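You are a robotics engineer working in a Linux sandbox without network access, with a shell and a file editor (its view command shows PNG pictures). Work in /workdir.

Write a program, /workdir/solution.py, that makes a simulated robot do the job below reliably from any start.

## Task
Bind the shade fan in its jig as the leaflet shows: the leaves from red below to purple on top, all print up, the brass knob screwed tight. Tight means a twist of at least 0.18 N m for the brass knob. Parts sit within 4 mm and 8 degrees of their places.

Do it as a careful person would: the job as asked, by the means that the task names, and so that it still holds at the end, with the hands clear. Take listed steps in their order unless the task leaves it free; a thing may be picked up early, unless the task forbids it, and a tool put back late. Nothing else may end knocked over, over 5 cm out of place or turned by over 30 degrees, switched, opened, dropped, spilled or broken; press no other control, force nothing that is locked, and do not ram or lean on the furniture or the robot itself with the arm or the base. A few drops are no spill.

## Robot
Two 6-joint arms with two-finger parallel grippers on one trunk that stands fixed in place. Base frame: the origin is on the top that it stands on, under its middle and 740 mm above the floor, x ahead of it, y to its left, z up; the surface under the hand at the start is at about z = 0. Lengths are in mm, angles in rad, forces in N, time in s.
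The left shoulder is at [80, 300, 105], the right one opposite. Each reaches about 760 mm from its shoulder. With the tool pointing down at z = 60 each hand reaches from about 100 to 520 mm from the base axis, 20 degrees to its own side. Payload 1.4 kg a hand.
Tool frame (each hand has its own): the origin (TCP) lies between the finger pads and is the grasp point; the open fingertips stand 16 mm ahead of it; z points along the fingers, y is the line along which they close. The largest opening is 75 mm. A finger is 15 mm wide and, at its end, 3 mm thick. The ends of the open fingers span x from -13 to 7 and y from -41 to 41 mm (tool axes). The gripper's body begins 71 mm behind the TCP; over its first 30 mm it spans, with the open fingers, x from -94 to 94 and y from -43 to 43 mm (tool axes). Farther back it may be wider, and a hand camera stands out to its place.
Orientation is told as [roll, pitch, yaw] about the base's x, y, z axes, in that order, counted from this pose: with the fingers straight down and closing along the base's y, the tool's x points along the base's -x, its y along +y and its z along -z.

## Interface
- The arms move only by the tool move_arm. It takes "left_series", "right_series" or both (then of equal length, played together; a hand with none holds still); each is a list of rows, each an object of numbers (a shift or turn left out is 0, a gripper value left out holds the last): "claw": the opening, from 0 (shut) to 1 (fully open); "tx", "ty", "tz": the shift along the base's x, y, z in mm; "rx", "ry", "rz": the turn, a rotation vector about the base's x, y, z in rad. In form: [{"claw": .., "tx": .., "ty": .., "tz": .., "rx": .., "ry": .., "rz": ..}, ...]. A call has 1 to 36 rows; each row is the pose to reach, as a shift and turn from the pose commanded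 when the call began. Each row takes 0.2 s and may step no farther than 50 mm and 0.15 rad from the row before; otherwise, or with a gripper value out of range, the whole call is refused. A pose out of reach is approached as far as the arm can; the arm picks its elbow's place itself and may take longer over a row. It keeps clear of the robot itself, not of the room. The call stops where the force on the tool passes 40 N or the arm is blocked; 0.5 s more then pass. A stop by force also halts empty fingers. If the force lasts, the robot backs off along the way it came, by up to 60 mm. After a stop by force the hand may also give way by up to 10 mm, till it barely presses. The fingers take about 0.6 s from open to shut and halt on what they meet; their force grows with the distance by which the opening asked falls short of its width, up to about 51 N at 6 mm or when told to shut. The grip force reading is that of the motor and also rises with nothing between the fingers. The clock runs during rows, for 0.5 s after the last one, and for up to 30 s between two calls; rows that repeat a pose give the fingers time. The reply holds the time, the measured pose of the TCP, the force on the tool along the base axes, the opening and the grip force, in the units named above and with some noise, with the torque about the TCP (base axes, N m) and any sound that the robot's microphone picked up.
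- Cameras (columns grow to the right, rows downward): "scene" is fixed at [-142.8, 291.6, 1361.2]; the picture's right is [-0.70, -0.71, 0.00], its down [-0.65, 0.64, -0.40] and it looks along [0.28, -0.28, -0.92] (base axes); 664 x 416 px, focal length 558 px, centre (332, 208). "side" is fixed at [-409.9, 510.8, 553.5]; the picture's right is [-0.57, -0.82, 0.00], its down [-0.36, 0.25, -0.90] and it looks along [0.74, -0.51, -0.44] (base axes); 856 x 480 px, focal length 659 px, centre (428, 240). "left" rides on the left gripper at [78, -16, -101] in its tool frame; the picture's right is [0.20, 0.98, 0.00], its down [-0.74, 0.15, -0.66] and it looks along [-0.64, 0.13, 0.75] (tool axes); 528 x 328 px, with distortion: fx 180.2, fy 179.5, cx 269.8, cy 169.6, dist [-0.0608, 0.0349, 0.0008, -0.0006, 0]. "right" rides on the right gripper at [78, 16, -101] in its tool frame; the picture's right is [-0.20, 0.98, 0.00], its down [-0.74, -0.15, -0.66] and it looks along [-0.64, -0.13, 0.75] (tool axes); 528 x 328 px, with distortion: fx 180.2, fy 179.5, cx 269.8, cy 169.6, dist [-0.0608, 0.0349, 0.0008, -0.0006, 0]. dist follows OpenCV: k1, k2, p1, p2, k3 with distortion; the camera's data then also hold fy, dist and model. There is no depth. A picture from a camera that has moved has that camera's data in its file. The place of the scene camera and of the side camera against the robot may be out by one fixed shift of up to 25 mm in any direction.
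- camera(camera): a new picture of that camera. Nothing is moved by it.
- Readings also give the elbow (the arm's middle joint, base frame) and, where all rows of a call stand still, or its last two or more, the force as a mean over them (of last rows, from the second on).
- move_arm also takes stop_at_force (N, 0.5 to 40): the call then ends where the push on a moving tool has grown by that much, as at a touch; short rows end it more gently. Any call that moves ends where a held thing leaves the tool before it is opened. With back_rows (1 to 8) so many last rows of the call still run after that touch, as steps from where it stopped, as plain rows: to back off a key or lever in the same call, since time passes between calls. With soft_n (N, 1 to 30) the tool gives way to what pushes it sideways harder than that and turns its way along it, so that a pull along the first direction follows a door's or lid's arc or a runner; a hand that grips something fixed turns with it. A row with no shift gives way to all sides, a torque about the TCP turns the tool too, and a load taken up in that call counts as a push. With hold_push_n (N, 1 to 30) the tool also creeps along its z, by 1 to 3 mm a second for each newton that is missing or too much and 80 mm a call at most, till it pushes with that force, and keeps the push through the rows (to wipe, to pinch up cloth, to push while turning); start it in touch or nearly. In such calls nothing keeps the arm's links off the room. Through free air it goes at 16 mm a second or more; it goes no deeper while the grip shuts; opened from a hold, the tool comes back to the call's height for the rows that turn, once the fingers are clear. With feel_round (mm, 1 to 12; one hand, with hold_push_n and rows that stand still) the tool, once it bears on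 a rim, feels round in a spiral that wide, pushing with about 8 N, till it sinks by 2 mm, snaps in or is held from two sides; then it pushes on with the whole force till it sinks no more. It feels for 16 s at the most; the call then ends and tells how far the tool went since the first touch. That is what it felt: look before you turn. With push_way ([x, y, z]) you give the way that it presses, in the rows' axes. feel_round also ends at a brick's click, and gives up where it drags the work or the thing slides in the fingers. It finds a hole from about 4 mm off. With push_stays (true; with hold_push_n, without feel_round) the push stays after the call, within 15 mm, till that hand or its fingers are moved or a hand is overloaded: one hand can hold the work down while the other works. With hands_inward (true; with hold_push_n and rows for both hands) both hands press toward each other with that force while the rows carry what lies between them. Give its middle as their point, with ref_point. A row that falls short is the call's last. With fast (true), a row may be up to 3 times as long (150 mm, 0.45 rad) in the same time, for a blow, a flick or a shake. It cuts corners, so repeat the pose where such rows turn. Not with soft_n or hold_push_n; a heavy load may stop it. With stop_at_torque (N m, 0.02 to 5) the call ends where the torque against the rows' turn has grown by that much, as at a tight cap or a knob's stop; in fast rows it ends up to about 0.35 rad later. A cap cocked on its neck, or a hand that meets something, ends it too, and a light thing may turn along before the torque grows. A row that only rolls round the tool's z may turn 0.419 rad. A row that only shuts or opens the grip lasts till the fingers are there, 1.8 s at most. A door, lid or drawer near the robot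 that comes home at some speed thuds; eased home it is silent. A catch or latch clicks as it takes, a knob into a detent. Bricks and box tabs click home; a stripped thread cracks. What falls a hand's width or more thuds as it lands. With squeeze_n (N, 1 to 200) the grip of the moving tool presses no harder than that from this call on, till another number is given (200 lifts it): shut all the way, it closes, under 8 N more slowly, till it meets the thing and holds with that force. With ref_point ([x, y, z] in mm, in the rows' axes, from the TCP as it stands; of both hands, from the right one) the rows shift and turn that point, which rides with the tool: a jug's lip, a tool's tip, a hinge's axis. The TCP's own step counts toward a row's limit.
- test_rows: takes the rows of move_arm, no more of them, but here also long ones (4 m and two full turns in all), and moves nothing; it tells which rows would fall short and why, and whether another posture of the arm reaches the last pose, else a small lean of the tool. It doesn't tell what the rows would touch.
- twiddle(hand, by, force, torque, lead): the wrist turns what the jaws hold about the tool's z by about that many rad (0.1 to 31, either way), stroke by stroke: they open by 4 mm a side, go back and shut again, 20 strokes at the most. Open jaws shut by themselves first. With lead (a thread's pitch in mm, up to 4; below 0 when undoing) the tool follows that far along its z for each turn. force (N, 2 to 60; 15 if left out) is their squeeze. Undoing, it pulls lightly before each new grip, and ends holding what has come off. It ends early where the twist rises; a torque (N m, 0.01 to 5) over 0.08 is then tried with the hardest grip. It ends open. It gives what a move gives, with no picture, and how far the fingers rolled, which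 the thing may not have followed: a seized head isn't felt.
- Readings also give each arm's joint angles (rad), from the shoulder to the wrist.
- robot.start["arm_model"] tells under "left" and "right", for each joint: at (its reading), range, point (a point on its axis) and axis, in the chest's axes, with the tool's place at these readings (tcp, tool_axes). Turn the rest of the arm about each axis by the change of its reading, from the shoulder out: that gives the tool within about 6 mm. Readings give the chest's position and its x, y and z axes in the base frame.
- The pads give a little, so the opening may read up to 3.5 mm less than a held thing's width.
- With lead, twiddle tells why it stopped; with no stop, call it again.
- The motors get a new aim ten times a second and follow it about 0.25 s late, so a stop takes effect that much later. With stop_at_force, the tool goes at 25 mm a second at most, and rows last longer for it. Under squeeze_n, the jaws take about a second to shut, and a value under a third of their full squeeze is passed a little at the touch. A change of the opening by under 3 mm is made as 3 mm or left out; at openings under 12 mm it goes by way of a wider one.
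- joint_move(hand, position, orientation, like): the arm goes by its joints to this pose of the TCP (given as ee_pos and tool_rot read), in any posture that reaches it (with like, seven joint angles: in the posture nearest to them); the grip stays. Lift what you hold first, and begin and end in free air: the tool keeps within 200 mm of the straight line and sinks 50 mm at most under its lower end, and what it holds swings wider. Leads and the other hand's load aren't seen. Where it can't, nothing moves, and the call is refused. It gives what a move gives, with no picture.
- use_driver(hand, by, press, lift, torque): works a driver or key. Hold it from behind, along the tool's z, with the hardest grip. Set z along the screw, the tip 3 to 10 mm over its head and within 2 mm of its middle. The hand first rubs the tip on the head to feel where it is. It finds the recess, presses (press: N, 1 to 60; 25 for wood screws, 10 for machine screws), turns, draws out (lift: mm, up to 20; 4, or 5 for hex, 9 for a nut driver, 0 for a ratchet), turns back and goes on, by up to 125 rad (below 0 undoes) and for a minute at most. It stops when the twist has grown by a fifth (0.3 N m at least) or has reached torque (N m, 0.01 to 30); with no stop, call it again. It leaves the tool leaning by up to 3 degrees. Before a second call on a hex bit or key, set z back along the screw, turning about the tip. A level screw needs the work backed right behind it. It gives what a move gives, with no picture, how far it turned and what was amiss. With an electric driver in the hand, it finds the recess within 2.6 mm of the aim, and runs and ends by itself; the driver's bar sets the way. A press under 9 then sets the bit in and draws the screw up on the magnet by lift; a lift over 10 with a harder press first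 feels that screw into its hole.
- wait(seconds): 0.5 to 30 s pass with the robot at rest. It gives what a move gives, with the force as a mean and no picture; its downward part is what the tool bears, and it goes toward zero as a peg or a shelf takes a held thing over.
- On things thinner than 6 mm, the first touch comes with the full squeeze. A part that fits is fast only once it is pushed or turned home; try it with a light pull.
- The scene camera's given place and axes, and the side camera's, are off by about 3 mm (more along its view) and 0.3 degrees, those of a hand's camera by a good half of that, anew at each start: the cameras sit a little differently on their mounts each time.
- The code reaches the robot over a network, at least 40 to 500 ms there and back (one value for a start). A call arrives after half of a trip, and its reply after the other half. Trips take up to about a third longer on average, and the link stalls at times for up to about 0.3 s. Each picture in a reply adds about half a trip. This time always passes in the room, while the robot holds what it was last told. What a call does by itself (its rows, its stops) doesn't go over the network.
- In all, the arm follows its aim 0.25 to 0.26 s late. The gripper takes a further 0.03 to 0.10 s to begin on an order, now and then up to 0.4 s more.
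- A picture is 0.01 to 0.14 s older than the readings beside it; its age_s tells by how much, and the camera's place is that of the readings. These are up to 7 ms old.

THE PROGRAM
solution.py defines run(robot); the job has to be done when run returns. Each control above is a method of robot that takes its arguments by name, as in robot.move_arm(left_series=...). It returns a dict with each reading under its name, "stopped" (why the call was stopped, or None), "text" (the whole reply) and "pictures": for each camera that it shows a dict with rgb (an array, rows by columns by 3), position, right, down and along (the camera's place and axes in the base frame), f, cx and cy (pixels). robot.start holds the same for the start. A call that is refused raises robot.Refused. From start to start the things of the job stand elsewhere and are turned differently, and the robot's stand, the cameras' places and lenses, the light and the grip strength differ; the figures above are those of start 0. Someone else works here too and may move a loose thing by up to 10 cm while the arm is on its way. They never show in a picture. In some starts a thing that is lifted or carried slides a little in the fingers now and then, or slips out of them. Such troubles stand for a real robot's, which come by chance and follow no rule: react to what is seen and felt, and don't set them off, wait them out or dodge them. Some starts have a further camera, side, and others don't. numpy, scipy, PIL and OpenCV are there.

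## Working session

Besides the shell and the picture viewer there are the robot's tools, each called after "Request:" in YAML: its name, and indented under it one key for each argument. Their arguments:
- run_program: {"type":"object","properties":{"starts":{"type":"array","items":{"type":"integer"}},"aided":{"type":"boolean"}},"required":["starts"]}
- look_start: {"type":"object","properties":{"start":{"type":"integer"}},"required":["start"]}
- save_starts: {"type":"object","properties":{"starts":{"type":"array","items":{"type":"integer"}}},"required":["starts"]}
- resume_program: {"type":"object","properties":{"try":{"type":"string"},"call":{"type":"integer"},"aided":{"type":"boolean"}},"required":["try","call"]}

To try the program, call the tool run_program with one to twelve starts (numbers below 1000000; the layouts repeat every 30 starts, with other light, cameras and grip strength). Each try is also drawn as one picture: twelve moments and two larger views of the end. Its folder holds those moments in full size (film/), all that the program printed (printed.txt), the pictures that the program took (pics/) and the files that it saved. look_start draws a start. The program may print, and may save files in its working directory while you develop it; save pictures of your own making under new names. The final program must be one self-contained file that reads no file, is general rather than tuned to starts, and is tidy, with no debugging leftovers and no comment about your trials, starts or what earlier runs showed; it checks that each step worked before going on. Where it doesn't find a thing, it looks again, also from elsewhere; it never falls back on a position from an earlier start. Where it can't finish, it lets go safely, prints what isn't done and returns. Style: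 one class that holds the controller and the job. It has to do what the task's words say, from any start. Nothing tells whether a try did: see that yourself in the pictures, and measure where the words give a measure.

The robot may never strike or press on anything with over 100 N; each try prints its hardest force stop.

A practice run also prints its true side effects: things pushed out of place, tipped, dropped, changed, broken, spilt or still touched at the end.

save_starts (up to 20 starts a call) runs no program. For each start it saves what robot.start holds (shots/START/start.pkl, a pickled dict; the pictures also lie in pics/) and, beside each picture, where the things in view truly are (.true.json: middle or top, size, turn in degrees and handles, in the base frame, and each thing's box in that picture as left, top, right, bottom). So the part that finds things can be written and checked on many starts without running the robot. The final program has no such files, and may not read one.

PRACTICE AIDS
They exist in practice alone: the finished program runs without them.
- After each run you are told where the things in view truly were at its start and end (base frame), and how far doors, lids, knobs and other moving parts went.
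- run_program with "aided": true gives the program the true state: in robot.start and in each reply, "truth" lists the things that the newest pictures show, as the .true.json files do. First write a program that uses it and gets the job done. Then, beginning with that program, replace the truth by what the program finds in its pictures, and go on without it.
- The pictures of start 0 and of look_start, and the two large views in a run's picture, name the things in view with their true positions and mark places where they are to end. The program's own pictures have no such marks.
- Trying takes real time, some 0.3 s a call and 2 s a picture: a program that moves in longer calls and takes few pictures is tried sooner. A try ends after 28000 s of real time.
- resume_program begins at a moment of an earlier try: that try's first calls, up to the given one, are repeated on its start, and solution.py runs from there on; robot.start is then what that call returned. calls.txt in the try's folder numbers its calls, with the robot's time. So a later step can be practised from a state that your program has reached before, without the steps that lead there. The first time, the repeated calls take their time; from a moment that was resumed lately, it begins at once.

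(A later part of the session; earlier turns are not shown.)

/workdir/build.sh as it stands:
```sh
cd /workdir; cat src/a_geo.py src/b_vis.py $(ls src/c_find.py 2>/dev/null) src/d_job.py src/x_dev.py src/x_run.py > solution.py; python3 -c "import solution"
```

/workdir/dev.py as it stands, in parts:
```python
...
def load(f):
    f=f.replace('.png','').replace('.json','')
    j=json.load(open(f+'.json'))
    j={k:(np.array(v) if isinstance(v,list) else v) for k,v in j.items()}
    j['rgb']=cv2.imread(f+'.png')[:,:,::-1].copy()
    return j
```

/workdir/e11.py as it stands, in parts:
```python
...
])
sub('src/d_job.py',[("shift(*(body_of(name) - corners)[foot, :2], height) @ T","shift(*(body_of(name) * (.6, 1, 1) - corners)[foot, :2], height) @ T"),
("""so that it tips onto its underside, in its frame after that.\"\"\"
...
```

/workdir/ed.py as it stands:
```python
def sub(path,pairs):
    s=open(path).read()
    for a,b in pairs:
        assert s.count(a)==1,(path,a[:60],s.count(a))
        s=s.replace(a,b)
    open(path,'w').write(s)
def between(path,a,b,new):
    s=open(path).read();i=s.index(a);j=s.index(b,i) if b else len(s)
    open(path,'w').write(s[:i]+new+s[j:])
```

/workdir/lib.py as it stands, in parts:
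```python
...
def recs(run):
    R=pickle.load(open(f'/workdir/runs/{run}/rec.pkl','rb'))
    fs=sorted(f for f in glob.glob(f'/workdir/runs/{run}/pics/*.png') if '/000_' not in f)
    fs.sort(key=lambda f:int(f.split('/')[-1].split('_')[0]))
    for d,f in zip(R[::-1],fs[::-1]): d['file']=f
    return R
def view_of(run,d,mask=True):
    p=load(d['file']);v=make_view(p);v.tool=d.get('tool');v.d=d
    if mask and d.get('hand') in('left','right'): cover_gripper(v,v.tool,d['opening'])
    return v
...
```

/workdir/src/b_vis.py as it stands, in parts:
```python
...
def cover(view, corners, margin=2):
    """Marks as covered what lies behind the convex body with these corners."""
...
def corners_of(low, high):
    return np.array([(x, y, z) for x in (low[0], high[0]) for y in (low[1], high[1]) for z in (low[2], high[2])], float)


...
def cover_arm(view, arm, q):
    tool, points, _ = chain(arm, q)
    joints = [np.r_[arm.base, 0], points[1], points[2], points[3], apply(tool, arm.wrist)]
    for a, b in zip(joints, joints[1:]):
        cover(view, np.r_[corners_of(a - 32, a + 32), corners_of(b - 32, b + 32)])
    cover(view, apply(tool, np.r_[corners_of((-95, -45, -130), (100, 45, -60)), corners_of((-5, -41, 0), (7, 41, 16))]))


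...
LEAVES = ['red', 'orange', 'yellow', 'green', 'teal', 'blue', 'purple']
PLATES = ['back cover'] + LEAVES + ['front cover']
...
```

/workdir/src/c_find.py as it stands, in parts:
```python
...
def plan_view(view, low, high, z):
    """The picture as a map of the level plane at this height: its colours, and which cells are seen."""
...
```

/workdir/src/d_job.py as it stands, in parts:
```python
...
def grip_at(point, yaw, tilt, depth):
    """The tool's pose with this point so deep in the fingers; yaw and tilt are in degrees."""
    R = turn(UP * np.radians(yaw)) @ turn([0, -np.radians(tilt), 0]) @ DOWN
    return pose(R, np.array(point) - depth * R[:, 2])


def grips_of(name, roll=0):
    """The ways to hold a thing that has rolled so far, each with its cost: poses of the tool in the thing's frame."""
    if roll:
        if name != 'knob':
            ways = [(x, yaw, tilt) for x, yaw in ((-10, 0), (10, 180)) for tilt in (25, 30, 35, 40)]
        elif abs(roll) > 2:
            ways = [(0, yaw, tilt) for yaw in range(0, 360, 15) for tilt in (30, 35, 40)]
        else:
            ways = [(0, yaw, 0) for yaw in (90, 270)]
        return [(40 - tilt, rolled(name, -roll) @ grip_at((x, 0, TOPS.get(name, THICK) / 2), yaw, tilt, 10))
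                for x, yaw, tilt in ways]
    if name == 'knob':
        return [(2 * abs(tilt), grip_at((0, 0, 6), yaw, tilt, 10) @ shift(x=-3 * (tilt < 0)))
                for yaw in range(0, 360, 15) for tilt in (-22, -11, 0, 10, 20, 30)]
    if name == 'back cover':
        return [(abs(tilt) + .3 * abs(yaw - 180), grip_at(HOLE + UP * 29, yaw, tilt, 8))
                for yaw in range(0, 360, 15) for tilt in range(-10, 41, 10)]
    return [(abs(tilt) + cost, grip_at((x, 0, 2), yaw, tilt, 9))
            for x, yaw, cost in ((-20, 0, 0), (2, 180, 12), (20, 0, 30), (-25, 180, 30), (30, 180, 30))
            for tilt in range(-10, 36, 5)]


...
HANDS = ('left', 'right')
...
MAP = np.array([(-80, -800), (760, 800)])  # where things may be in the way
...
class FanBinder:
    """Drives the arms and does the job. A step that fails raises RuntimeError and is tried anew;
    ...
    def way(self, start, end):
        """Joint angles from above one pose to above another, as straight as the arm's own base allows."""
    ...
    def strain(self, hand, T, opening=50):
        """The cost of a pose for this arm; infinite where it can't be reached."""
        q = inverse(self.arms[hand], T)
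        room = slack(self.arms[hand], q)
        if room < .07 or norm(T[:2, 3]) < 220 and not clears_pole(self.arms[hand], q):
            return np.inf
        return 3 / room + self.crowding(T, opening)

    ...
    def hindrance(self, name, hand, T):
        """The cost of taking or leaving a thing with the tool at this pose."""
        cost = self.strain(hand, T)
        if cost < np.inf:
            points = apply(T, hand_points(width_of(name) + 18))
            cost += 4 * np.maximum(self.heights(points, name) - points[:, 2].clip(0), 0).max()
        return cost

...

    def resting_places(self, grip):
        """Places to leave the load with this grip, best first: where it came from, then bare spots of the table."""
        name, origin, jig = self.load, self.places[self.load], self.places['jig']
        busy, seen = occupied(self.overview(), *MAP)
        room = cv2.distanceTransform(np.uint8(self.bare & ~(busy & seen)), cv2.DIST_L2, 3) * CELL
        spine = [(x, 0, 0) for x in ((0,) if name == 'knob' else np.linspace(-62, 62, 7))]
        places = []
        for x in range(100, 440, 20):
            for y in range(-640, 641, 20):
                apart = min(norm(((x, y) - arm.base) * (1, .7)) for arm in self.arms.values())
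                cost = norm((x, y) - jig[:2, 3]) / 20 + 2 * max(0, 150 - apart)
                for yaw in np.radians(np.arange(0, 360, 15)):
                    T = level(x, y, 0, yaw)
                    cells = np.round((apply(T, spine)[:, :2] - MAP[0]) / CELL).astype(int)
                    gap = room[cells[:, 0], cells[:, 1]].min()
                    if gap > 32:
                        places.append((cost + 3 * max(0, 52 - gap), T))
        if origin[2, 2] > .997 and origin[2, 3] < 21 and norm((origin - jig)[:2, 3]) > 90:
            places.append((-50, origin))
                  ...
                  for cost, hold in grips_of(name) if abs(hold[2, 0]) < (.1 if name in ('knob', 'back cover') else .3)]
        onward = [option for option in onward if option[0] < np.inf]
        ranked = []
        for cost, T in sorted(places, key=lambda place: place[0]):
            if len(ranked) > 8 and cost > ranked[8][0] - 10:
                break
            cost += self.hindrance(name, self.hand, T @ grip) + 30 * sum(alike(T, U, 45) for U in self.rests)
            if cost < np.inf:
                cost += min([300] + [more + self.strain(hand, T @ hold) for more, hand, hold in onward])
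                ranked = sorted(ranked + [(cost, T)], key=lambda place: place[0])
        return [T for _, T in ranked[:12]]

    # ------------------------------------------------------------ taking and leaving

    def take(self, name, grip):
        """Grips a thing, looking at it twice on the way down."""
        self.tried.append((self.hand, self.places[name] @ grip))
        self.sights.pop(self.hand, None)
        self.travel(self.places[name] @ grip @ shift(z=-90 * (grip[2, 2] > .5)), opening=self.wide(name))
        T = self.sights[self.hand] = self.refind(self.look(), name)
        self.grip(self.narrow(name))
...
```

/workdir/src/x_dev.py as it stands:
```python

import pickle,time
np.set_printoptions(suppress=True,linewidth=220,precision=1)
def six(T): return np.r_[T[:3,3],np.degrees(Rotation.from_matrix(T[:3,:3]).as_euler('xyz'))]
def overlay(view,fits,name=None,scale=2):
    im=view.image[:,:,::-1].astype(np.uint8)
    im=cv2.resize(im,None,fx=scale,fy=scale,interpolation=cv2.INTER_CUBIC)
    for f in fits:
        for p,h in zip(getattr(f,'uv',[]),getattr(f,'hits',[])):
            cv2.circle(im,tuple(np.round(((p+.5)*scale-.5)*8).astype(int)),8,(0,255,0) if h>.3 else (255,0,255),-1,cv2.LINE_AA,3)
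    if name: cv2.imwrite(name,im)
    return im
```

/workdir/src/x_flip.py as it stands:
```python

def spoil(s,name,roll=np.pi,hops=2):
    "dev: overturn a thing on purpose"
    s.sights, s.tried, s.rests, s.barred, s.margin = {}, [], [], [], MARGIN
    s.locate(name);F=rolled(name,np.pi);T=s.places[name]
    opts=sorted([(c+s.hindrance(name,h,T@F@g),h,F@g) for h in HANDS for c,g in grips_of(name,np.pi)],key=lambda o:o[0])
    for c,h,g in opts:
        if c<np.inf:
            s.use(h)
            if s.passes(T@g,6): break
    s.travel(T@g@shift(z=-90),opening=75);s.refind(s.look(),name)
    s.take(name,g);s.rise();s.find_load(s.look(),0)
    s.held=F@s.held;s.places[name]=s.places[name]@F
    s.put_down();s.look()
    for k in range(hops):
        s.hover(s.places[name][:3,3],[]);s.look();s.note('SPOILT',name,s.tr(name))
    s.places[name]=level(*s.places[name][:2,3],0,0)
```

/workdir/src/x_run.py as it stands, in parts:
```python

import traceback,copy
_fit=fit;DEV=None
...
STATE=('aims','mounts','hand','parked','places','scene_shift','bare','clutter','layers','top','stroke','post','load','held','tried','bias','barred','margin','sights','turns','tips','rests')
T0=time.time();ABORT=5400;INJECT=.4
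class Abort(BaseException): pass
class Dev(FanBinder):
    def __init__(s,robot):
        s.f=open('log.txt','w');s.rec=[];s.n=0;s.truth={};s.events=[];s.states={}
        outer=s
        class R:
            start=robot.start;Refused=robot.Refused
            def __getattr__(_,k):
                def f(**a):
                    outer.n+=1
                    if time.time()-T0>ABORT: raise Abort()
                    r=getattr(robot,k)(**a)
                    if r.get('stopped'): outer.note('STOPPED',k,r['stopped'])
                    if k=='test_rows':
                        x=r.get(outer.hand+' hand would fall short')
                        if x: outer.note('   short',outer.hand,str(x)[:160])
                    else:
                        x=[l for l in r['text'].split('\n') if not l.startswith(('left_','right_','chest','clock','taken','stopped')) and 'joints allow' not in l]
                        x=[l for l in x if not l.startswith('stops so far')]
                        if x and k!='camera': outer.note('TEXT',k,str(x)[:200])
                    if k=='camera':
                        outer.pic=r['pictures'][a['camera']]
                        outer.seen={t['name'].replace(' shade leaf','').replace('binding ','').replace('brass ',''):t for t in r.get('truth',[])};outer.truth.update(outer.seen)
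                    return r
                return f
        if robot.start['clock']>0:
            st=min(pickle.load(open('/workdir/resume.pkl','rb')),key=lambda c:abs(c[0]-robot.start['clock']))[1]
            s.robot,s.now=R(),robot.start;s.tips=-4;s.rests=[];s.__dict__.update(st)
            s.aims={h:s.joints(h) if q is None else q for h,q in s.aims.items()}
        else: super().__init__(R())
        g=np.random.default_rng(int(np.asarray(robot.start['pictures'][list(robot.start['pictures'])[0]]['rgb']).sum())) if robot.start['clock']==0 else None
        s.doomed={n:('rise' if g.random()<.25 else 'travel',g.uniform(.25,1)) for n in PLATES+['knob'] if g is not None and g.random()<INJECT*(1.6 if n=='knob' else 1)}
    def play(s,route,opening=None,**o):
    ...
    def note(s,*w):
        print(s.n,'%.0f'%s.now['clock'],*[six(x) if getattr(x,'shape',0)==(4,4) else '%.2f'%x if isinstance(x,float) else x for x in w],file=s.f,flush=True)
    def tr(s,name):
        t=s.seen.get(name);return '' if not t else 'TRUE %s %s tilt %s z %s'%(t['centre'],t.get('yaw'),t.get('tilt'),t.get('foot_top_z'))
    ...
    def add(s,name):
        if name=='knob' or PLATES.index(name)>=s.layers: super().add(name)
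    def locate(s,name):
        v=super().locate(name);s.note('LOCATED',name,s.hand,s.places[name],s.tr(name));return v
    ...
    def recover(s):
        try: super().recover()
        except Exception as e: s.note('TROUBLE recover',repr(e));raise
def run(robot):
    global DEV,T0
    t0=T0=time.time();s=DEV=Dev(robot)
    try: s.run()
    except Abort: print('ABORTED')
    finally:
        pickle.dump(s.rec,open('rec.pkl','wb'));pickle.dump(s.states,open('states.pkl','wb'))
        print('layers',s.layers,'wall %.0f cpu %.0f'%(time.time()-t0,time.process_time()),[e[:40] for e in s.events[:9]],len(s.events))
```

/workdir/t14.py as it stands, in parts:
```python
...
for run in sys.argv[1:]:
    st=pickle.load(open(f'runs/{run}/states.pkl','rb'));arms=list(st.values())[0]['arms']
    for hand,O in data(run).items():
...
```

View /workdir/v/a.png

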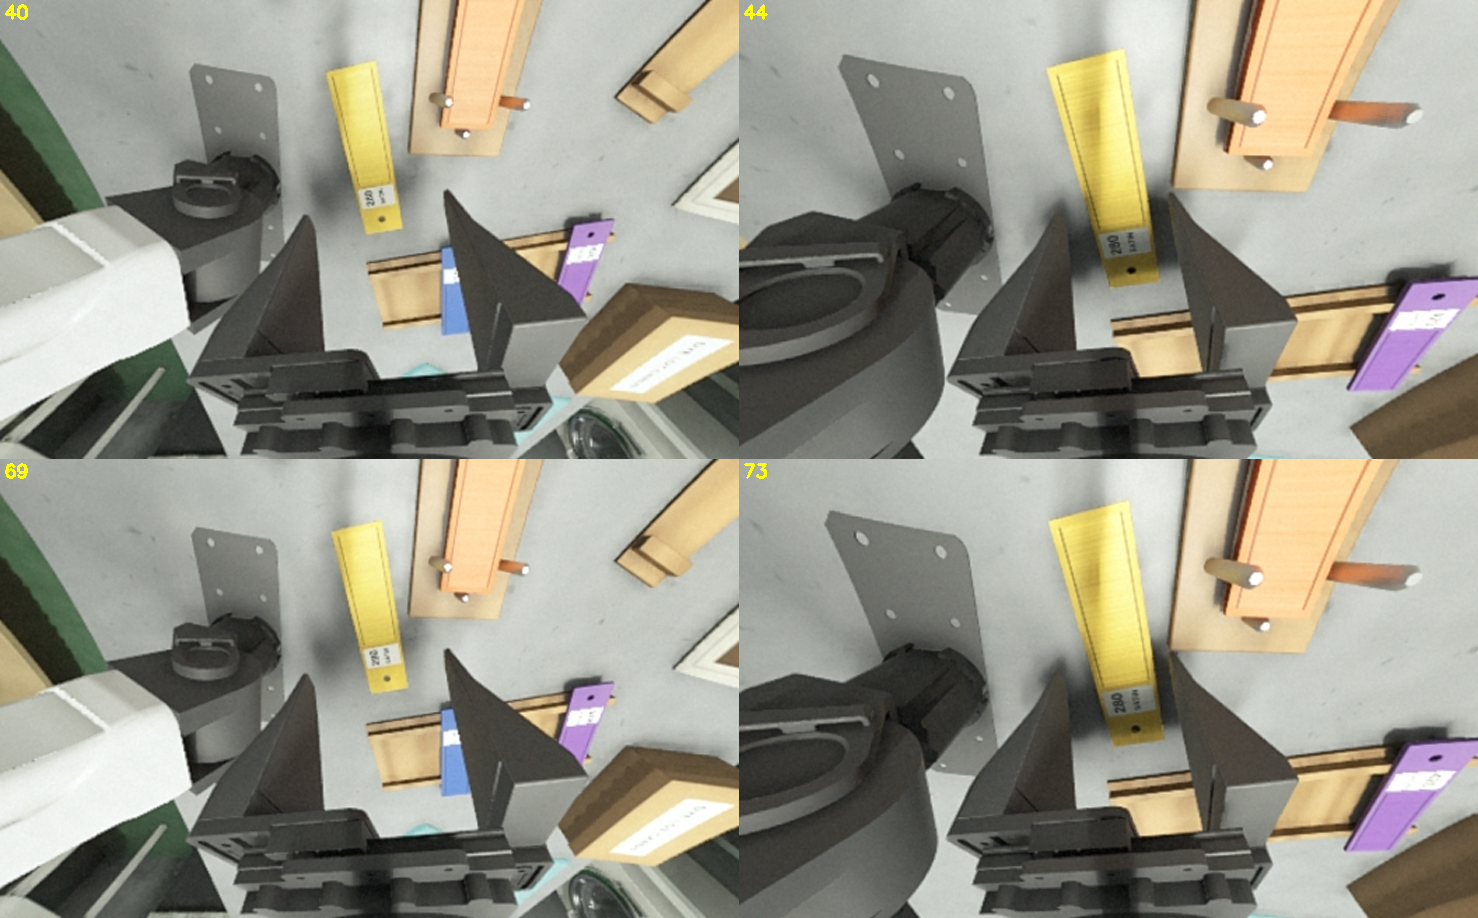

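```bash
cd /workdir && cat > f13.py <<'E'
exec(open('lib.py').read());exec(open('src/d_job.py').read())
run='030_start2020'
st=pickle.load(open(f'runs/{run}/states.pkl','rb'))[259]
s=FanBinder.__new__(FanBinder);s.__dict__.update(st)
D=[d for d in recs(run) if 270<d['n']<283]
for d in D: print(d['n'],d['hand'],d['load'])
d=[d for d in D if d['hand']=='scene'][0]
s.hand='right';s.load='yellow';s.held=d['held'];s.places=d['places']
def ov():
    v=view_of(run,d);v.pose=s.scene_shift@v.pose
    cover(v, corners_of((-42, -42, 0), (42, 42, 95)))
    for h in HANDS: cover_arm(v,s.arms[h],d['q'][h])
    return v
s.overview=ov
import inspect
src=open('src/d_job.py').read()
i=src.index('    def resting_places');j=src.index('    # ------------------------------------------------------------ taking and leaving')
import textwrap
exec(textwrap.dedent(src[i:j]).replace('return [T for _, T in ranked[:12]]','return ranked,places,room'))
t0=time.time();ranked,places,room=resting_places(s,s.held);print(time.time()-t0,len(places))
for c,T in ranked[:14]: print('%.0f'%c,six(T)[[0,1,5]])
v=ov();col,seen=plan_view(v,*MAP,0)
im=col[:,:,::-1].astype(np.uint8).copy();im[room>32]=im[room>32]*.5+np.array([0,120,0]);im[room==0]=im[room==0]*.6
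im=cv2.resize(im[::-1,::-1],None,fx=3,fy=3,interpolation=cv2.INTER_NEAREST);cv2.imwrite('v/a.png',im)
E
python3 f13.py; grep -E "^2(7[3-9]|8[0-2]) " runs/030_start2020/log.txt | grep -v "  fit" | cut -c1-150
```

```text
275 right yellow
276 scene yellow
279 right yellow
0.9867162704467773 1683
165 [ 180. -260.  105.]
183 [ 180. -260.  120.]
187 [ 160. -140.  105.]
199 [ 160. -400. -105.]
204 [ 180. -240.  105.]
229 [ 180. -260.  -75.]
237 [ 180. -260.  -60.]
240 [ 160. -240.  -60.]
242 [ 160. -240.  120.]
248 [ 160. -240.  -75.]
254 [ 248.6 -441.4  -72.5]
255 [ 200. -280.  -45.]
256 [100. -80.  30.]
260 [140. -20.  30.]
273 389 TOOK yellow 41.20 [ 0.9 -0.   0.9  0.4  0.3  0.2]
```

View /workdir/v/a.png

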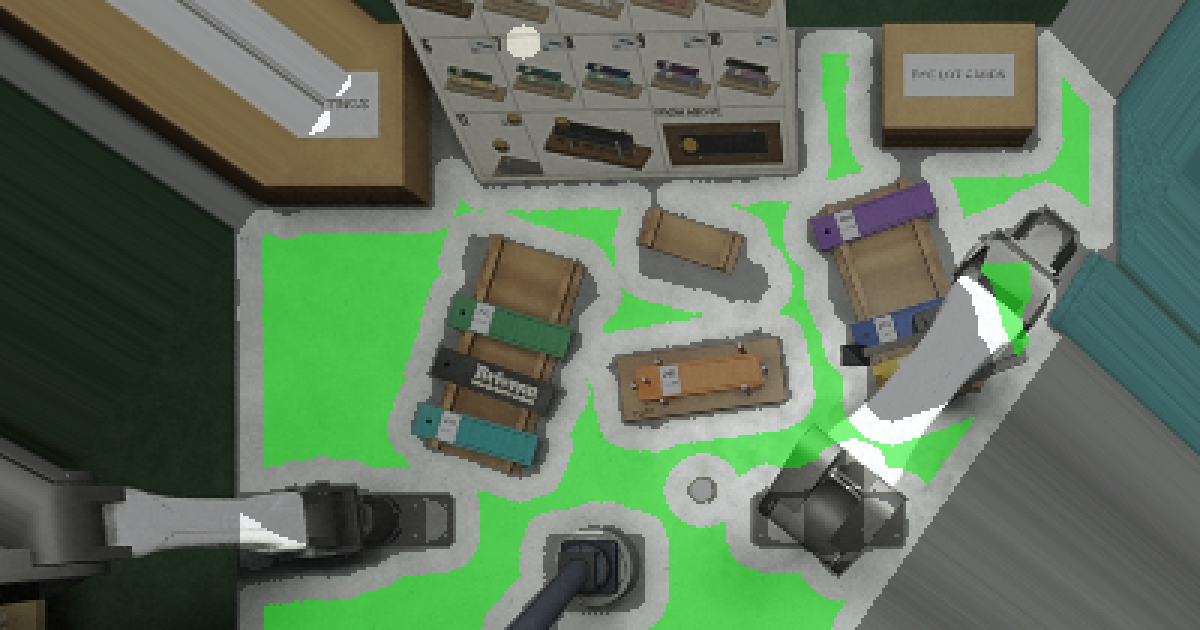

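```bash
cd /workdir && cat > e12.py <<'E'
from ed import *
sub('src/d_job.py',[
("/ 20 + 2 * max(0, 150 - apart)","/ 20 + 4 * max(0, 150 - apart)"),
("""                cost += min([300] + [more + self.strain(hand, T @ hold) for more, hand, hold in onward])
""","""                ways = sorted(onward, key=lambda way: way[0] + self.strain(way[1], T @ way[2]))[:6]
                cost += min([300] + [more + self.hindrance(name, hand, T @ hold) for more, hand, hold in ways])
"""),
("""    return [(abs(tilt) + cost, grip_at((x, 0, 2), yaw, tilt, 9))
            for x, yaw, cost in ((-20, 0, 0), (2, 180, 12), (20, 0, 30), (-25, 180, 30), (30, 180, 30))
            for tilt in range(-10, 36, 5)]
""","""    ways = (-20, 0, 0), (2, 180, 12), (-10, 180, 35), (20, 0, 30), (-25, 180, 30), (30, 180, 30)
    return [(abs(tilt) + cost, grip_at((x, 0, 2), yaw, tilt, 9)) for x, yaw, cost in ways for tilt in range(-10, 36, 5)]
"""),
])
sub('src/x_run.py',[("ABORT=5400;INJECT=.4","ABORT=5000;INJECT=.1;SPOIL=True"),
("""        if name=='knob' or PLATES.index(name)>=s.layers: super().add(name)
""","""        if name in s.spoilt:
            d,s.doomed=s.doomed,{}
            try: spoil(s,name,hops=0);s.note('SPOILT',name,s.tr(name));s.events.append('SPOILT '+name)
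            except Exception as e:
                s.note('SPOIL FAILED',name,repr(e));s.events.append('nospoil')
                try: s.recover()
                except Exception as e: s.note('rec',repr(e))
            s.doomed=d
        if name=='knob' or PLATES.index(name)>=s.layers: super().add(name)
"""),
("        s.doomed={n:","        s.spoilt=[] if g is None or not SPOIL else [LEAVES[g.integers(7)]]+[n for n in ('front cover','knob') if g.random()<.55]\n        s.doomed={n:"),
("[e[:40] for e in s.events[:9]]","[e[:34] for e in s.events[:10]]"),
("import traceback,copy","import traceback,copy,warnings;warnings.simplefilter('ignore')"),
])
E
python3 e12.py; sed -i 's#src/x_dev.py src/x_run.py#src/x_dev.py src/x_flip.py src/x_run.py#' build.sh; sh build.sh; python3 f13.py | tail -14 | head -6
```

```text
237 [120.  40. 135.]
254 [ 248.6 -441.4  -72.5]
255 [ 160. -400. -105.]
260 [140. -20.  30.]
278 [100. -80.  30.]
278 [ 180. -260.  105.]
```

Request:
run_program:
  starts: [2140,2133,2136,2139,2143,2146,2149,2152,2156,2159]
  aided: true

```text
start 2140: the program ran to its end; ended at 1348 s after 789 calls; force stops 0; side effects: none; picture: runs/034_start2140/film.png
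truly, at the start (base frame, mm): binding jig middle [248.0, -133.0, 32.0], turned -80.0 degrees; back cover middle [378.0, -131.0, 30.0], turned 76.0 degrees; red shade leaf middle [384.0, 94.0, 16.0], turned -109.0 degrees; orange shade leaf middle [387.0, -384.0, 16.0], turned -69.0 degrees; yellow shade leaf middle [247.0, -434.0, 16.0], turned -68.0 degrees; green shade leaf middle [313.0, 116.0, 16.0], turned -107.0 degrees; teal shade leaf middle [172.0, 161.0, 16.0], turned -106.0 degrees; blue shade leaf middle [317.0, -409.0, 16.0], turned -73.0 degrees; purple shade leaf middle [456.0, -359.0, 16.0], turned -71.0 degrees; front cover middle [243.0, 138.0, 16.0], turned -110.0 degrees; brass knob middle [100.0, -133.0, 7.0], turned -164.0 degrees; leaf rest middle [352.0, -396.0, 7.0], turned -70.0 degrees; tape cuttings box middle [575.0, 335.0, 35.0], turned -90.0 degrees; cover rest middle [429.0, -118.0, 7.0], turned -108.0 degrees; leaf rest middle [278.0, 127.0, 7.0], turned -108.0 degrees; dye lot cards box middle [615.0, -465.0, 30.0], turned -90.0 degrees
truly, at the end (base frame, mm): binding jig middle [248.0, -133.0, 32.0], turned -81.0 degrees; back cover middle [248.0, -132.0, 44.0], turned -82.0 degrees; red shade leaf middle [248.0, -132.0, 28.0], turned -81.0 degrees; orange shade leaf middle [248.0, -132.0, 32.0], turned -81.0 degrees; yellow shade leaf middle [249.0, -132.0, 36.0], turned -82.0 degrees; green shade leaf middle [249.0, -132.0, 40.0], turned -81.0 degrees; teal shade leaf middle [249.0, -132.0, 44.0], turned -81.0 degrees; blue shade leaf middle [248.0, -133.0, 48.0], turned -81.0 degrees; purple shade leaf middle [248.0, -133.0, 52.0], turned -81.0 degrees; front cover middle [248.0, -132.0, 56.0], turned -82.0 degrees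; brass knob middle [239.0, -69.0, 64.0], turned -59.0 degrees; leaf rest middle [352.0, -396.0, 7.0], turned -70.0 degrees
layers 9 wall 2430 cpu 63 ['put red', 'SPOILT red', 'put red', 'red: fingers missed the red', 'red: fingers missed the red', 'put yellow', 'put knob', 'SPOILT knob', 'put knob'] 9

start 2133: the program ran to its end; ended at 1255 s after 720 calls; force stops 0; side effects: none; picture: runs/034_start2133/film.png
truly, at the start (base frame, mm): binding jig middle [229.0, -180.0, 32.0], turned 159.0 degrees; back cover middle [448.0, -237.0, 29.0], turned -112.0 degrees; red shade leaf middle [415.0, 33.0, 16.0], turned -83.0 degrees; orange shade leaf middle [349.0, -389.0, 16.0], turned -93.0 degrees; yellow shade leaf middle [202.0, -378.0, 16.0], turned -92.0 degrees; green shade leaf middle [342.0, 23.0, 16.0], turned -81.0 degrees; teal shade leaf middle [195.0, 3.0, 16.0], turned -80.0 degrees; blue shade leaf middle [275.0, -383.0, 16.0], turned -97.0 degrees; purple shade leaf middle [423.0, -395.0, 16.0], turned -95.0 degrees; front cover middle [268.0, 13.0, 16.0], turned -84.0 degrees; brass knob middle [256.0, -560.0, 7.0], turned 151.0 degrees; leaf rest middle [312.0, -386.0, 7.0], turned -94.0 degrees; cover rest middle [414.0, -158.0, 7.0], turned -94.0 degrees; tape cuttings box middle [575.0, 235.0, 35.0], turned -90.0 degrees; leaflet middle [619.0, -212.0, 133.0], turned -90.0 degrees; leaf rest middle [305.0, 18.0, 7.0], turned -82.0 degrees
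truly, at the end (base frame, mm): binding jig middle [229.0, -180.0, 32.0], turned 159.0 degrees; back cover middle [228.0, -180.0, 44.0], turned 158.0 degrees; red shade leaf middle [228.0, -180.0, 28.0], turned 158.0 degrees; orange shade leaf middle [229.0, -180.0, 32.0], turned 158.0 degrees; yellow shade leaf middle [228.0, -180.0, 36.0], turned 158.0 degrees; green shade leaf middle [228.0, -180.0, 40.0], turned 158.0 degrees; teal shade leaf middle [227.0, -180.0, 44.0], turned 158.0 degrees; blue shade leaf middle [227.0, -179.0, 48.0], turned 158.0 degrees; purple shade leaf middle [227.0, -180.0, 52.0], turned 158.0 degrees; front cover middle [227.0, -180.0, 56.0], turned 158.0 degrees; brass knob middle [287.0, -204.0, 64.0], turned -162.0 degrees; leaf rest middle [312.0, -386.0, 7.0], turned -94.0 degrees
layers 9 wall 2399 cpu 70 ['put back cover', 'put green', 'SPOILT green', 'put green', 'put front cover', 'SPOILT front cover', 'put front cover'] 7

start 2136: the program ran to its end; ended at 1359 s after 1242 calls; force stops 1, the hardest at 52 N; side effects: fan purple is still touched; picture: runs/034_start2136/film.png
truly, at the start (base frame, mm): binding jig middle [305.0, -120.0, 32.0], turned -90.0 degrees; back cover middle [466.0, -165.0, 22.0], turned 89.0 degrees; red shade leaf middle [373.0, 107.0, 16.0], turned -93.0 degrees; orange shade leaf middle [341.0, -393.0, 16.0], turned -71.0 degrees; yellow shade leaf middle [200.0, -438.0, 16.0], turned -70.0 degrees; green shade leaf middle [299.0, 110.0, 16.0], turned -91.0 degrees; teal shade leaf middle [151.0, 115.0, 16.0], turned -90.0 degrees; blue shade leaf middle [271.0, -416.0, 16.0], turned -75.0 degrees; purple shade leaf middle [412.0, -370.0, 16.0], turned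 -73.0 degrees; front cover middle [225.0, 113.0, 16.0], turned -94.0 degrees; brass knob middle [103.0, -100.0, 7.0], turned -116.0 degrees; leaf rest middle [306.0, -404.0, 7.0], turned -72.0 degrees; tape cuttings box middle [575.0, 335.0, 35.0], turned -90.0 degrees; cover rest middle [410.0, -120.0, 7.0], turned -90.0 degrees; leaf rest middle [262.0, 111.0, 7.0], turned -92.0 degrees; leaflet middle [614.0, -123.0, 133.0], turned -88.0 degrees
truly, at the end (base frame, mm): binding jig middle [305.0, -120.0, 32.0], turned -90.0 degrees; back cover middle [305.0, -120.0, 44.0], turned -90.0 degrees; red shade leaf middle [305.0, -120.0, 28.0], turned -90.0 degrees; orange shade leaf middle [305.0, -120.0, 32.0], turned -90.0 degrees; yellow shade leaf middle [306.0, -120.0, 36.0], turned -90.0 degrees; green shade leaf middle [306.0, -120.0, 40.0], turned -91.0 degrees; teal shade leaf middle [306.0, -121.0, 44.0], turned -90.0 degrees; blue shade leaf middle [305.0, -120.0, 48.0], turned -90.0 degrees; purple shade leaf middle [254.0, -230.0, 51.0], turned 12.0 degrees; front cover middle [225.0, 113.0, 16.0], turned -94.0 degrees; brass knob middle [103.0, -100.0, 7.0], turned -116.0 degrees; leaf rest middle [306.0, -404.0, 7.0], turned -72.0 degrees; cover rest middle [410.0, -120.0, 7.0], turned -90.0 degrees; leaf rest middle [262.0, 111.0, 7.0], turned -92.0 degrees; leaflet middle [614.0, -123.0, 133.0], turned -88.0 degrees; dye lot cards box middle [615.0, -465.0, 30.0], turned -90.0 degrees
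Not done: purple, front cover, knob (the arm stopped: out of reach).
The hand is not clear yet (the arm stopped: out of reach).
The hand is not clear yet (the arm stopped: out of reach).
The hand is not clear yet (the arm stopped: out of reach).
layers 7 wall 2539 cpu 72 ['red: s not go onto the post', 'put red', 'put orange', 'green: injected slip', 'blue: s now the measured one', 'nospoil', 'put purple', 'purple:  stopped: out of reach'] 8

start 2139: the program ran to its end; ended at 1563 s after 1033 calls; force stops 0; side effects: none; picture: runs/034_start2139/film.png
truly, at the start (base frame, mm): binding jig middle [254.0, 444.0, 32.0], turned 20.0 degrees; back cover middle [246.0, 294.0, 22.0], turned -7.0 degrees; red shade leaf middle [414.0, 633.0, 16.0], turned -90.0 degrees; orange shade leaf middle [360.0, 121.0, 16.0], turned -91.0 degrees; yellow shade leaf middle [212.0, 126.0, 16.0], turned -90.0 degrees; green shade leaf middle [340.0, 632.0, 16.0], turned -88.0 degrees; teal shade leaf middle [192.0, 630.0, 16.0], turned -87.0 degrees; blue shade leaf middle [286.0, 123.0, 16.0], turned -95.0 degrees; purple shade leaf middle [434.0, 118.0, 16.0], turned -93.0 degrees; front cover middle [266.0, 631.0, 16.0], turned -91.0 degrees; brass knob middle [92.0, 171.0, 7.0], turned -134.0 degrees; teal t-shirt middle [429.0, -350.0, 2.0], its own corners (two of the hem, then the upper outer ends) [[660.0, -517.0, 2.0], [660.0, -184.0, 2.0], [314.0, -98.0, 3.0], [314.0, -602.0, 3.0]], the middle of its top edge [226.0, -350.0, 2.0], 100% lying open; cover rest middle [410.0, 380.0, 7.0], turned -90.0 degrees; leaf rest middle [323.0, 122.0, 7.0], turned -92.0 degrees; leaflet middle [603.0, 386.0, 133.0], turned -88.0 degrees; dye lot cards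 box middle [615.0, 35.0, 30.0], turned -90.0 degrees
truly, at the end (base frame, mm): binding jig middle [254.0, 444.0, 32.0], turned 20.0 degrees; back cover middle [253.0, 444.0, 44.0], turned 19.0 degrees; red shade leaf middle [254.0, 444.0, 28.0], turned 19.0 degrees; orange shade leaf middle [253.0, 444.0, 32.0], turned 20.0 degrees; yellow shade leaf middle [253.0, 444.0, 36.0], turned 19.0 degrees; green shade leaf middle [253.0, 444.0, 40.0], turned 19.0 degrees; teal shade leaf middle [253.0, 444.0, 44.0], turned 19.0 degrees; blue shade leaf middle [253.0, 444.0, 48.0], turned 19.0 degrees; purple shade leaf middle [253.0, 444.0, 52.0], turned 20.0 degrees; front cover middle [253.0, 444.0, 56.0], turned 20.0 degrees; brass knob middle [193.0, 423.0, 64.0], turned 39.0 degrees; leaf rest middle [303.0, 632.0, 7.0], turned -89.0 degrees; cover rest middle [410.0, 380.0, 7.0], turned -90.0 degrees
layers 9 wall 3164 cpu 80 ['put red', 'put yellow', 'SPOILT yellow', 'put yellow', 'put yellow', 'put green', 'put teal', 'put front cover', 'SPOILT front cover', 'put front cover'] 11

start 2143: the program ran to its end; ended at 1680 s after 965 calls; force stops 0; side effects: none; picture: runs/034_start2143/film.png
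truly, at the start (base frame, mm): binding jig middle [255.0, 295.0, 32.0], turned 172.0 degrees; back cover middle [454.0, 350.0, 29.0], turned -81.0 degrees; red shade leaf middle [348.0, 483.0, 16.0], turned -83.0 degrees; orange shade leaf middle [381.0, 21.0, 16.0], turned -91.0 degrees; yellow shade leaf middle [234.0, 27.0, 16.0], turned -90.0 degrees; green shade leaf middle [275.0, 473.0, 16.0], turned -81.0 degrees; teal shade leaf middle [128.0, 453.0, 16.0], turned -80.0 degrees; blue shade leaf middle [308.0, 24.0, 16.0], turned -95.0 degrees; purple shade leaf middle [455.0, 18.0, 16.0], turned -93.0 degrees; front cover middle [202.0, 463.0, 16.0], turned -84.0 degrees; brass knob middle [96.0, 136.0, 7.0], turned -103.0 degrees; leaf rest middle [238.0, 468.0, 7.0], turned -82.0 degrees; teal t-shirt middle [429.0, -450.0, 2.0], its own corners (two of the hem, then the upper outer ends) [[660.0, -617.0, 2.0], [660.0, -284.0, 2.0], [314.0, -198.0, 3.0], [314.0, -702.0, 3.0]], the middle of its top edge [226.0, -450.0, 2.0], 100% lying open; dye lot cards box middle [615.0, -65.0, 30.0], turned -90.0 degrees; leaf rest middle [344.0, 23.0, 7.0], turned -92.0 degrees; tape cuttings box middle [575.0, 735.0, 35.0], turned -90.0 degrees
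truly, at the end (base frame, mm): binding jig middle [255.0, 295.0, 32.0], turned 172.0 degrees; back cover middle [254.0, 296.0, 44.0], turned 172.0 degrees; red shade leaf middle [254.0, 295.0, 28.0], turned 172.0 degrees; orange shade leaf middle [254.0, 295.0, 32.0], turned 172.0 degrees; yellow shade leaf middle [254.0, 295.0, 36.0], turned 172.0 degrees; green shade leaf middle [253.0, 295.0, 40.0], turned 172.0 degrees; teal shade leaf middle [253.0, 295.0, 44.0], turned 172.0 degrees; blue shade leaf middle [254.0, 295.0, 48.0], turned 172.0 degrees; purple shade leaf middle [254.0, 296.0, 52.0], turned 172.0 degrees; front cover middle [254.0, 295.0, 56.0], turned 172.0 degrees; brass knob middle [317.0, 286.0, 64.0], turned 1.0 degrees; leaf rest middle [238.0, 468.0, 7.0], turned -82.0 degrees; teal t-shirt middle [429.0, -450.0, 2.0], its own corners (two of the hem, then the upper outer ends) [[660.0, -617.0, 2.0], [660.0, -284.0, 2.0], [314.0, -198.0, 3.0], [314.0, -702.0, 3.0]], the middle of its top edge [226.0, -450.0, 2.0], 100% lying open
layers 9 wall 3056 cpu 238 ['put back cover', 'put orange', 'put yellow', 'SPOILT yellow', 'put yellow', 'yellow: gers missed the yellow', 'yellow: gers missed the yellow', 'yellow: gers missed the yellow', 'yellow: gers missed the yellow', 'put blue'] 12

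start 2146: the program ran to its end; ended at 1497 s after 932 calls; force stops 0; side effects: none; picture: runs/034_start2146/film.png
truly, at the start (base frame, mm): binding jig middle [281.0, -131.0, 32.0], turned 100.0 degrees; back cover middle [428.0, -113.0, 36.0], turned -104.0 degrees; red shade leaf middle [351.0, 102.0, 16.0], turned -95.0 degrees; orange shade leaf middle [320.0, -375.0, 16.0], turned -62.0 degrees; yellow shade leaf middle [188.0, -442.0, 16.0], turned -61.0 degrees; green shade leaf middle [277.0, 106.0, 16.0], turned -93.0 degrees; teal shade leaf middle [129.0, 116.0, 16.0], turned -92.0 degrees; blue shade leaf middle [254.0, -408.0, 16.0], turned -66.0 degrees; purple shade leaf middle [386.0, -341.0, 16.0], turned -64.0 degrees; front cover middle [203.0, 111.0, 16.0], turned -96.0 degrees; brass knob middle [141.0, -145.0, 7.0], turned -164.0 degrees; leaf rest middle [287.0, -391.0, 7.0], turned -63.0 degrees; tape cuttings box middle [575.0, 335.0, 35.0], turned -90.0 degrees; cover rest middle [428.0, -113.0, 7.0], turned -104.0 degrees; leaf rest middle [240.0, 109.0, 7.0], turned -94.0 degrees; leaflet middle [597.0, -79.0, 133.0], turned -89.0 degrees
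truly, at the end (base frame, mm): binding jig middle [281.0, -131.0, 32.0], turned 100.0 degrees; back cover middle [281.0, -132.0, 44.0], turned 99.0 degrees; red shade leaf middle [281.0, -132.0, 28.0], turned 99.0 degrees; orange shade leaf middle [281.0, -132.0, 32.0], turned 99.0 degrees; yellow shade leaf middle [281.0, -133.0, 36.0], turned 99.0 degrees; green shade leaf middle [281.0, -133.0, 40.0], turned 99.0 degrees; teal shade leaf middle [281.0, -131.0, 44.0], turned 99.0 degrees; blue shade leaf middle [281.0, -133.0, 48.0], turned 99.0 degrees; purple shade leaf middle [281.0, -132.0, 52.0], turned 99.0 degrees; front cover middle [281.0, -132.0, 56.0], turned 99.0 degrees; brass knob middle [291.0, -195.0, 64.0], turned 156.0 degrees; leaf rest middle [287.0, -391.0, 7.0], turned -63.0 degrees
layers 9 wall 2849 cpu 109 ['red: s now the measured one', 'yellow: injected slip', 'yellow: s now the measured one', 'green: not be taken like this', 'put blue', 'SPOILT blue', 'put blue', 'purple: s now the measured one', 'put knob', 'SPOILT knob'] 13

start 2149: the program ran to its end; ended at 1439 s after 775 calls; force stops 0; side effects: none; picture: runs/034_start2149/film.png
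truly, at the start (base frame, mm): binding jig middle [211.0, -166.0, 32.0], turned -173.0 degrees; back cover middle [421.0, -166.0, 36.0], turned 101.0 degrees; red shade leaf middle [354.0, 87.0, 16.0], turned -99.0 degrees; orange shade leaf middle [352.0, -362.0, 16.0], turned -83.0 degrees; yellow shade leaf middle [204.0, -377.0, 16.0], turned -82.0 degrees; green shade leaf middle [281.0, 97.0, 16.0], turned -97.0 degrees; teal shade leaf middle [134.0, 117.0, 16.0], turned -96.0 degrees; blue shade leaf middle [278.0, -369.0, 16.0], turned -87.0 degrees; purple shade leaf middle [425.0, -355.0, 16.0], turned -85.0 degrees; front cover middle [207.0, 107.0, 16.0], turned -100.0 degrees; brass knob middle [222.0, -46.0, 7.0], turned -151.0 degrees; leaf rest middle [315.0, -366.0, 7.0], turned -84.0 degrees; cover rest middle [434.0, -166.0, 7.0], turned -82.0 degrees; tape cuttings box middle [575.0, 335.0, 35.0], turned -90.0 degrees; leaflet middle [586.0, -98.0, 133.0], turned -91.0 degrees; leaf rest middle [244.0, 102.0, 7.0], turned -98.0 degrees
truly, at the end (base frame, mm): binding jig middle [210.0, -166.0, 32.0], turned -173.0 degrees; back cover middle [211.0, -165.0, 44.0], turned -174.0 degrees; red shade leaf middle [211.0, -166.0, 28.0], turned -174.0 degrees; orange shade leaf middle [211.0, -166.0, 32.0], turned -174.0 degrees; yellow shade leaf middle [210.0, -165.0, 36.0], turned -173.0 degrees; green shade leaf middle [210.0, -165.0, 40.0], turned -173.0 degrees; teal shade leaf middle [210.0, -166.0, 44.0], turned -173.0 degrees; blue shade leaf middle [210.0, -166.0, 48.0], turned -173.0 degrees; purple shade leaf middle [210.0, -165.0, 52.0], turned -173.0 degrees; front cover middle [210.0, -165.0, 56.0], turned -173.0 degrees; brass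 knob middle [274.0, -158.0, 64.0], turned 43.0 degrees; leaf rest middle [315.0, -366.0, 7.0], turned -84.0 degrees
layers 9 wall 3047 cpu 64 ['orange: injected slip', 'put yellow', 'put teal', 'SPOILT teal', 'put teal', 'put knob', 'SPOILT knob', 'put knob'] 8

start 2152: the program ran to its end; ended at 1204 s after 848 calls; force stops 0; side effects: none; picture: runs/034_start2152/film.png
truly, at the start (base frame, mm): binding jig middle [305.0, -220.0, 32.0], turned -90.0 degrees; back cover middle [164.0, -255.0, 22.0], turned -87.0 degrees; red shade leaf middle [388.0, 75.0, 16.0], turned -70.0 degrees; orange shade leaf middle [305.0, -493.0, 16.0], turned -76.0 degrees; yellow shade leaf middle [161.0, -528.0, 16.0], turned -75.0 degrees; green shade leaf middle [319.0, 48.0, 16.0], turned -68.0 degrees; teal shade leaf middle [181.0, -6.0, 16.0], turned -67.0 degrees; blue shade leaf middle [233.0, -511.0, 16.0], turned -80.0 degrees; purple shade leaf middle [377.0, -476.0, 16.0], turned -78.0 degrees; front cover middle [250.0, 21.0, 16.0], turned -71.0 degrees; brass knob middle [166.0, -158.0, 7.0], turned 129.0 degrees; cover rest middle [410.0, -220.0, 7.0], turned -90.0 degrees; tape cuttings box middle [575.0, 235.0, 35.0], turned -90.0 degrees; leaflet middle [601.0, -205.0, 133.0], turned -91.0 degrees; leaf rest middle [269.0, -502.0, 7.0], turned -77.0 degrees; leaf rest middle [284.0, 34.0, 7.0], turned -69.0 degrees
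truly, at the end (base frame, mm): binding jig middle [305.0, -220.0, 32.0], turned -90.0 degrees; back cover middle [305.0, -220.0, 44.0], turned -91.0 degrees; red shade leaf middle [306.0, -220.0, 28.0], turned -90.0 degrees; orange shade leaf middle [305.0, -220.0, 32.0], turned -91.0 degrees; yellow shade leaf middle [305.0, -219.0, 36.0], turned -90.0 degrees; green shade leaf middle [305.0, -220.0, 40.0], turned -90.0 degrees; teal shade leaf middle [305.0, -219.0, 44.0], turned -90.0 degrees; blue shade leaf middle [306.0, -220.0, 48.0], turned -90.0 degrees; purple shade leaf middle [306.0, -220.0, 52.0], turned -90.0 degrees; front cover middle [305.0, -220.0, 56.0], turned -91.0 degrees; brass knob middle [305.0, -156.0, 64.0], turned 60.0 degrees; leaf rest middle [269.0, -502.0, 7.0], turned -77.0 degrees
layers 9 wall 2525 cpu 74 ['put purple', 'SPOILT purple', 'put purple', 'put knob', 'SPOILT knob', 'knob: injected slip', 'put knob', 'knob: ob is not where it was'] 8

start 2156: the program ran to its end; ended at 1297 s after 856 calls; force stops 0; side effects: none; picture: runs/034_start2156/film.png
truly, at the start (base frame, mm): binding jig middle [200.0, -122.0, 32.0], turned -55.0 degrees; back cover middle [400.0, -261.0, 28.0], turned -168.0 degrees; red shade leaf middle [378.0, 94.0, 16.0], turned -112.0 degrees; orange shade leaf middle [332.0, -402.0, 16.0], turned -84.0 degrees; yellow shade leaf middle [184.0, -414.0, 16.0], turned -83.0 degrees; green shade leaf middle [308.0, 121.0, 16.0], turned -110.0 degrees; teal shade leaf middle [170.0, 173.0, 16.0], turned -109.0 degrees; blue shade leaf middle [258.0, -408.0, 16.0], turned -88.0 degrees; purple shade leaf middle [406.0, -396.0, 16.0], turned -86.0 degrees; front cover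 middle [239.0, 147.0, 16.0], turned -113.0 degrees; brass knob middle [60.0, -166.0, 7.0], turned -180.0 degrees; cover rest middle [382.0, -180.0, 7.0], turned -70.0 degrees; leaf rest middle [295.0, -405.0, 7.0], turned -85.0 degrees; tape cuttings box middle [575.0, 335.0, 35.0], turned -90.0 degrees; leaf rest middle [274.0, 134.0, 7.0], turned -111.0 degrees; leaflet middle [614.0, -136.0, 133.0], turned -91.0 degrees
truly, at the end (base frame, mm): binding jig middle [200.0, -122.0, 32.0], turned -56.0 degrees; back cover middle [200.0, -122.0, 44.0], turned -56.0 degrees; red shade leaf middle [200.0, -122.0, 28.0], turned -56.0 degrees; orange shade leaf middle [200.0, -122.0, 32.0], turned -56.0 degrees; yellow shade leaf middle [201.0, -123.0, 36.0], turned -56.0 degrees; green shade leaf middle [201.0, -123.0, 40.0], turned -56.0 degrees; teal shade leaf middle [200.0, -122.0, 44.0], turned -56.0 degrees; blue shade leaf middle [201.0, -123.0, 48.0], turned -56.0 degrees; purple shade leaf middle [201.0, -122.0, 52.0], turned -56.0 degrees; front cover middle [200.0, -122.0, 56.0], turned -56.0 degrees; brass knob middle [165.0, -69.0, 64.0], turned -115.0 degrees; leaf rest middle [295.0, -405.0, 7.0], turned -85.0 degrees
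layers 9 wall 2597 cpu 82 ['red: injected slip', 'put green', 'SPOILT green', 'put green', 'front cover: injected slip'] 5

start 2159: the program ran to its end; ended at 1190 s after 792 calls; force stops 0; side effects: none; picture: runs/034_start2159/film.png
truly, at the start (base frame, mm): binding jig middle [305.0, 380.0, 32.0], turned -90.0 degrees; back cover middle [436.0, 377.0, 36.0], turned -68.0 degrees; red shade leaf middle [308.0, 594.0, 16.0], turned -118.0 degrees; orange shade leaf middle [304.0, 84.0, 16.0], turned -111.0 degrees; yellow shade leaf middle [167.0, 139.0, 16.0], turned -110.0 degrees; green shade leaf middle [242.0, 627.0, 16.0], turned -116.0 degrees; teal shade leaf middle [109.0, 694.0, 16.0], turned -115.0 degrees; blue shade leaf middle [235.0, 111.0, 16.0], turned -115.0 degrees; purple shade leaf middle [373.0, 56.0, 16.0], turned -113.0 degrees; front cover middle [176.0, 661.0, 16.0], turned -119.0 degrees; brass knob middle [217.0, 405.0, 7.0], turned 171.0 degrees; cover rest middle [410.0, 342.0, 7.0], turned -104.0 degrees; teal t-shirt middle [429.0, -350.0, 2.0], its own corners (two of the hem, then the upper outer ends) [[660.0, -517.0, 2.0], [660.0, -184.0, 2.0], [314.0, -98.0, 3.0], [314.0, -602.0, 3.0]], the middle of its top edge [226.0, -350.0, 2.0], 100% lying open; leaflet middle [612.0, 413.0, 133.0], turned -89.0 degrees; leaf rest middle [270.0, 98.0, 7.0], turned -112.0 degrees; dye lot cards box middle [615.0, 35.0, 30.0], turned -90.0 degrees
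truly, at the end (base frame, mm): binding jig middle [305.0, 380.0, 32.0], turned -90.0 degrees; back cover middle [304.0, 379.0, 44.0], turned -90.0 degrees; red shade leaf middle [304.0, 379.0, 28.0], turned -90.0 degrees; orange shade leaf middle [305.0, 379.0, 32.0], turned -89.0 degrees; yellow shade leaf middle [305.0, 379.0, 36.0], turned -89.0 degrees; green shade leaf middle [305.0, 379.0, 40.0], turned -90.0 degrees; teal shade leaf middle [305.0, 379.0, 44.0], turned -90.0 degrees; blue shade leaf middle [304.0, 380.0, 48.0], turned -90.0 degrees; purple shade leaf middle [305.0, 380.0, 52.0], turned -90.0 degrees; front cover middle [305.0, 379.0, 56.0], turned -89.0 degrees; brass knob middle [304.0, 443.0, 64.0], turned -87.0 degrees; leaf rest middle [209.0, 644.0, 7.0], turned -117.0 degrees
layers 9 wall 2395 cpu 70 ['red: injected slip', 'put red', 'teal: injected slip', 'put blue', 'SPOILT blue', 'put blue', 'put front cover', 'SPOILT front cover', 'put front cover'] 9
```

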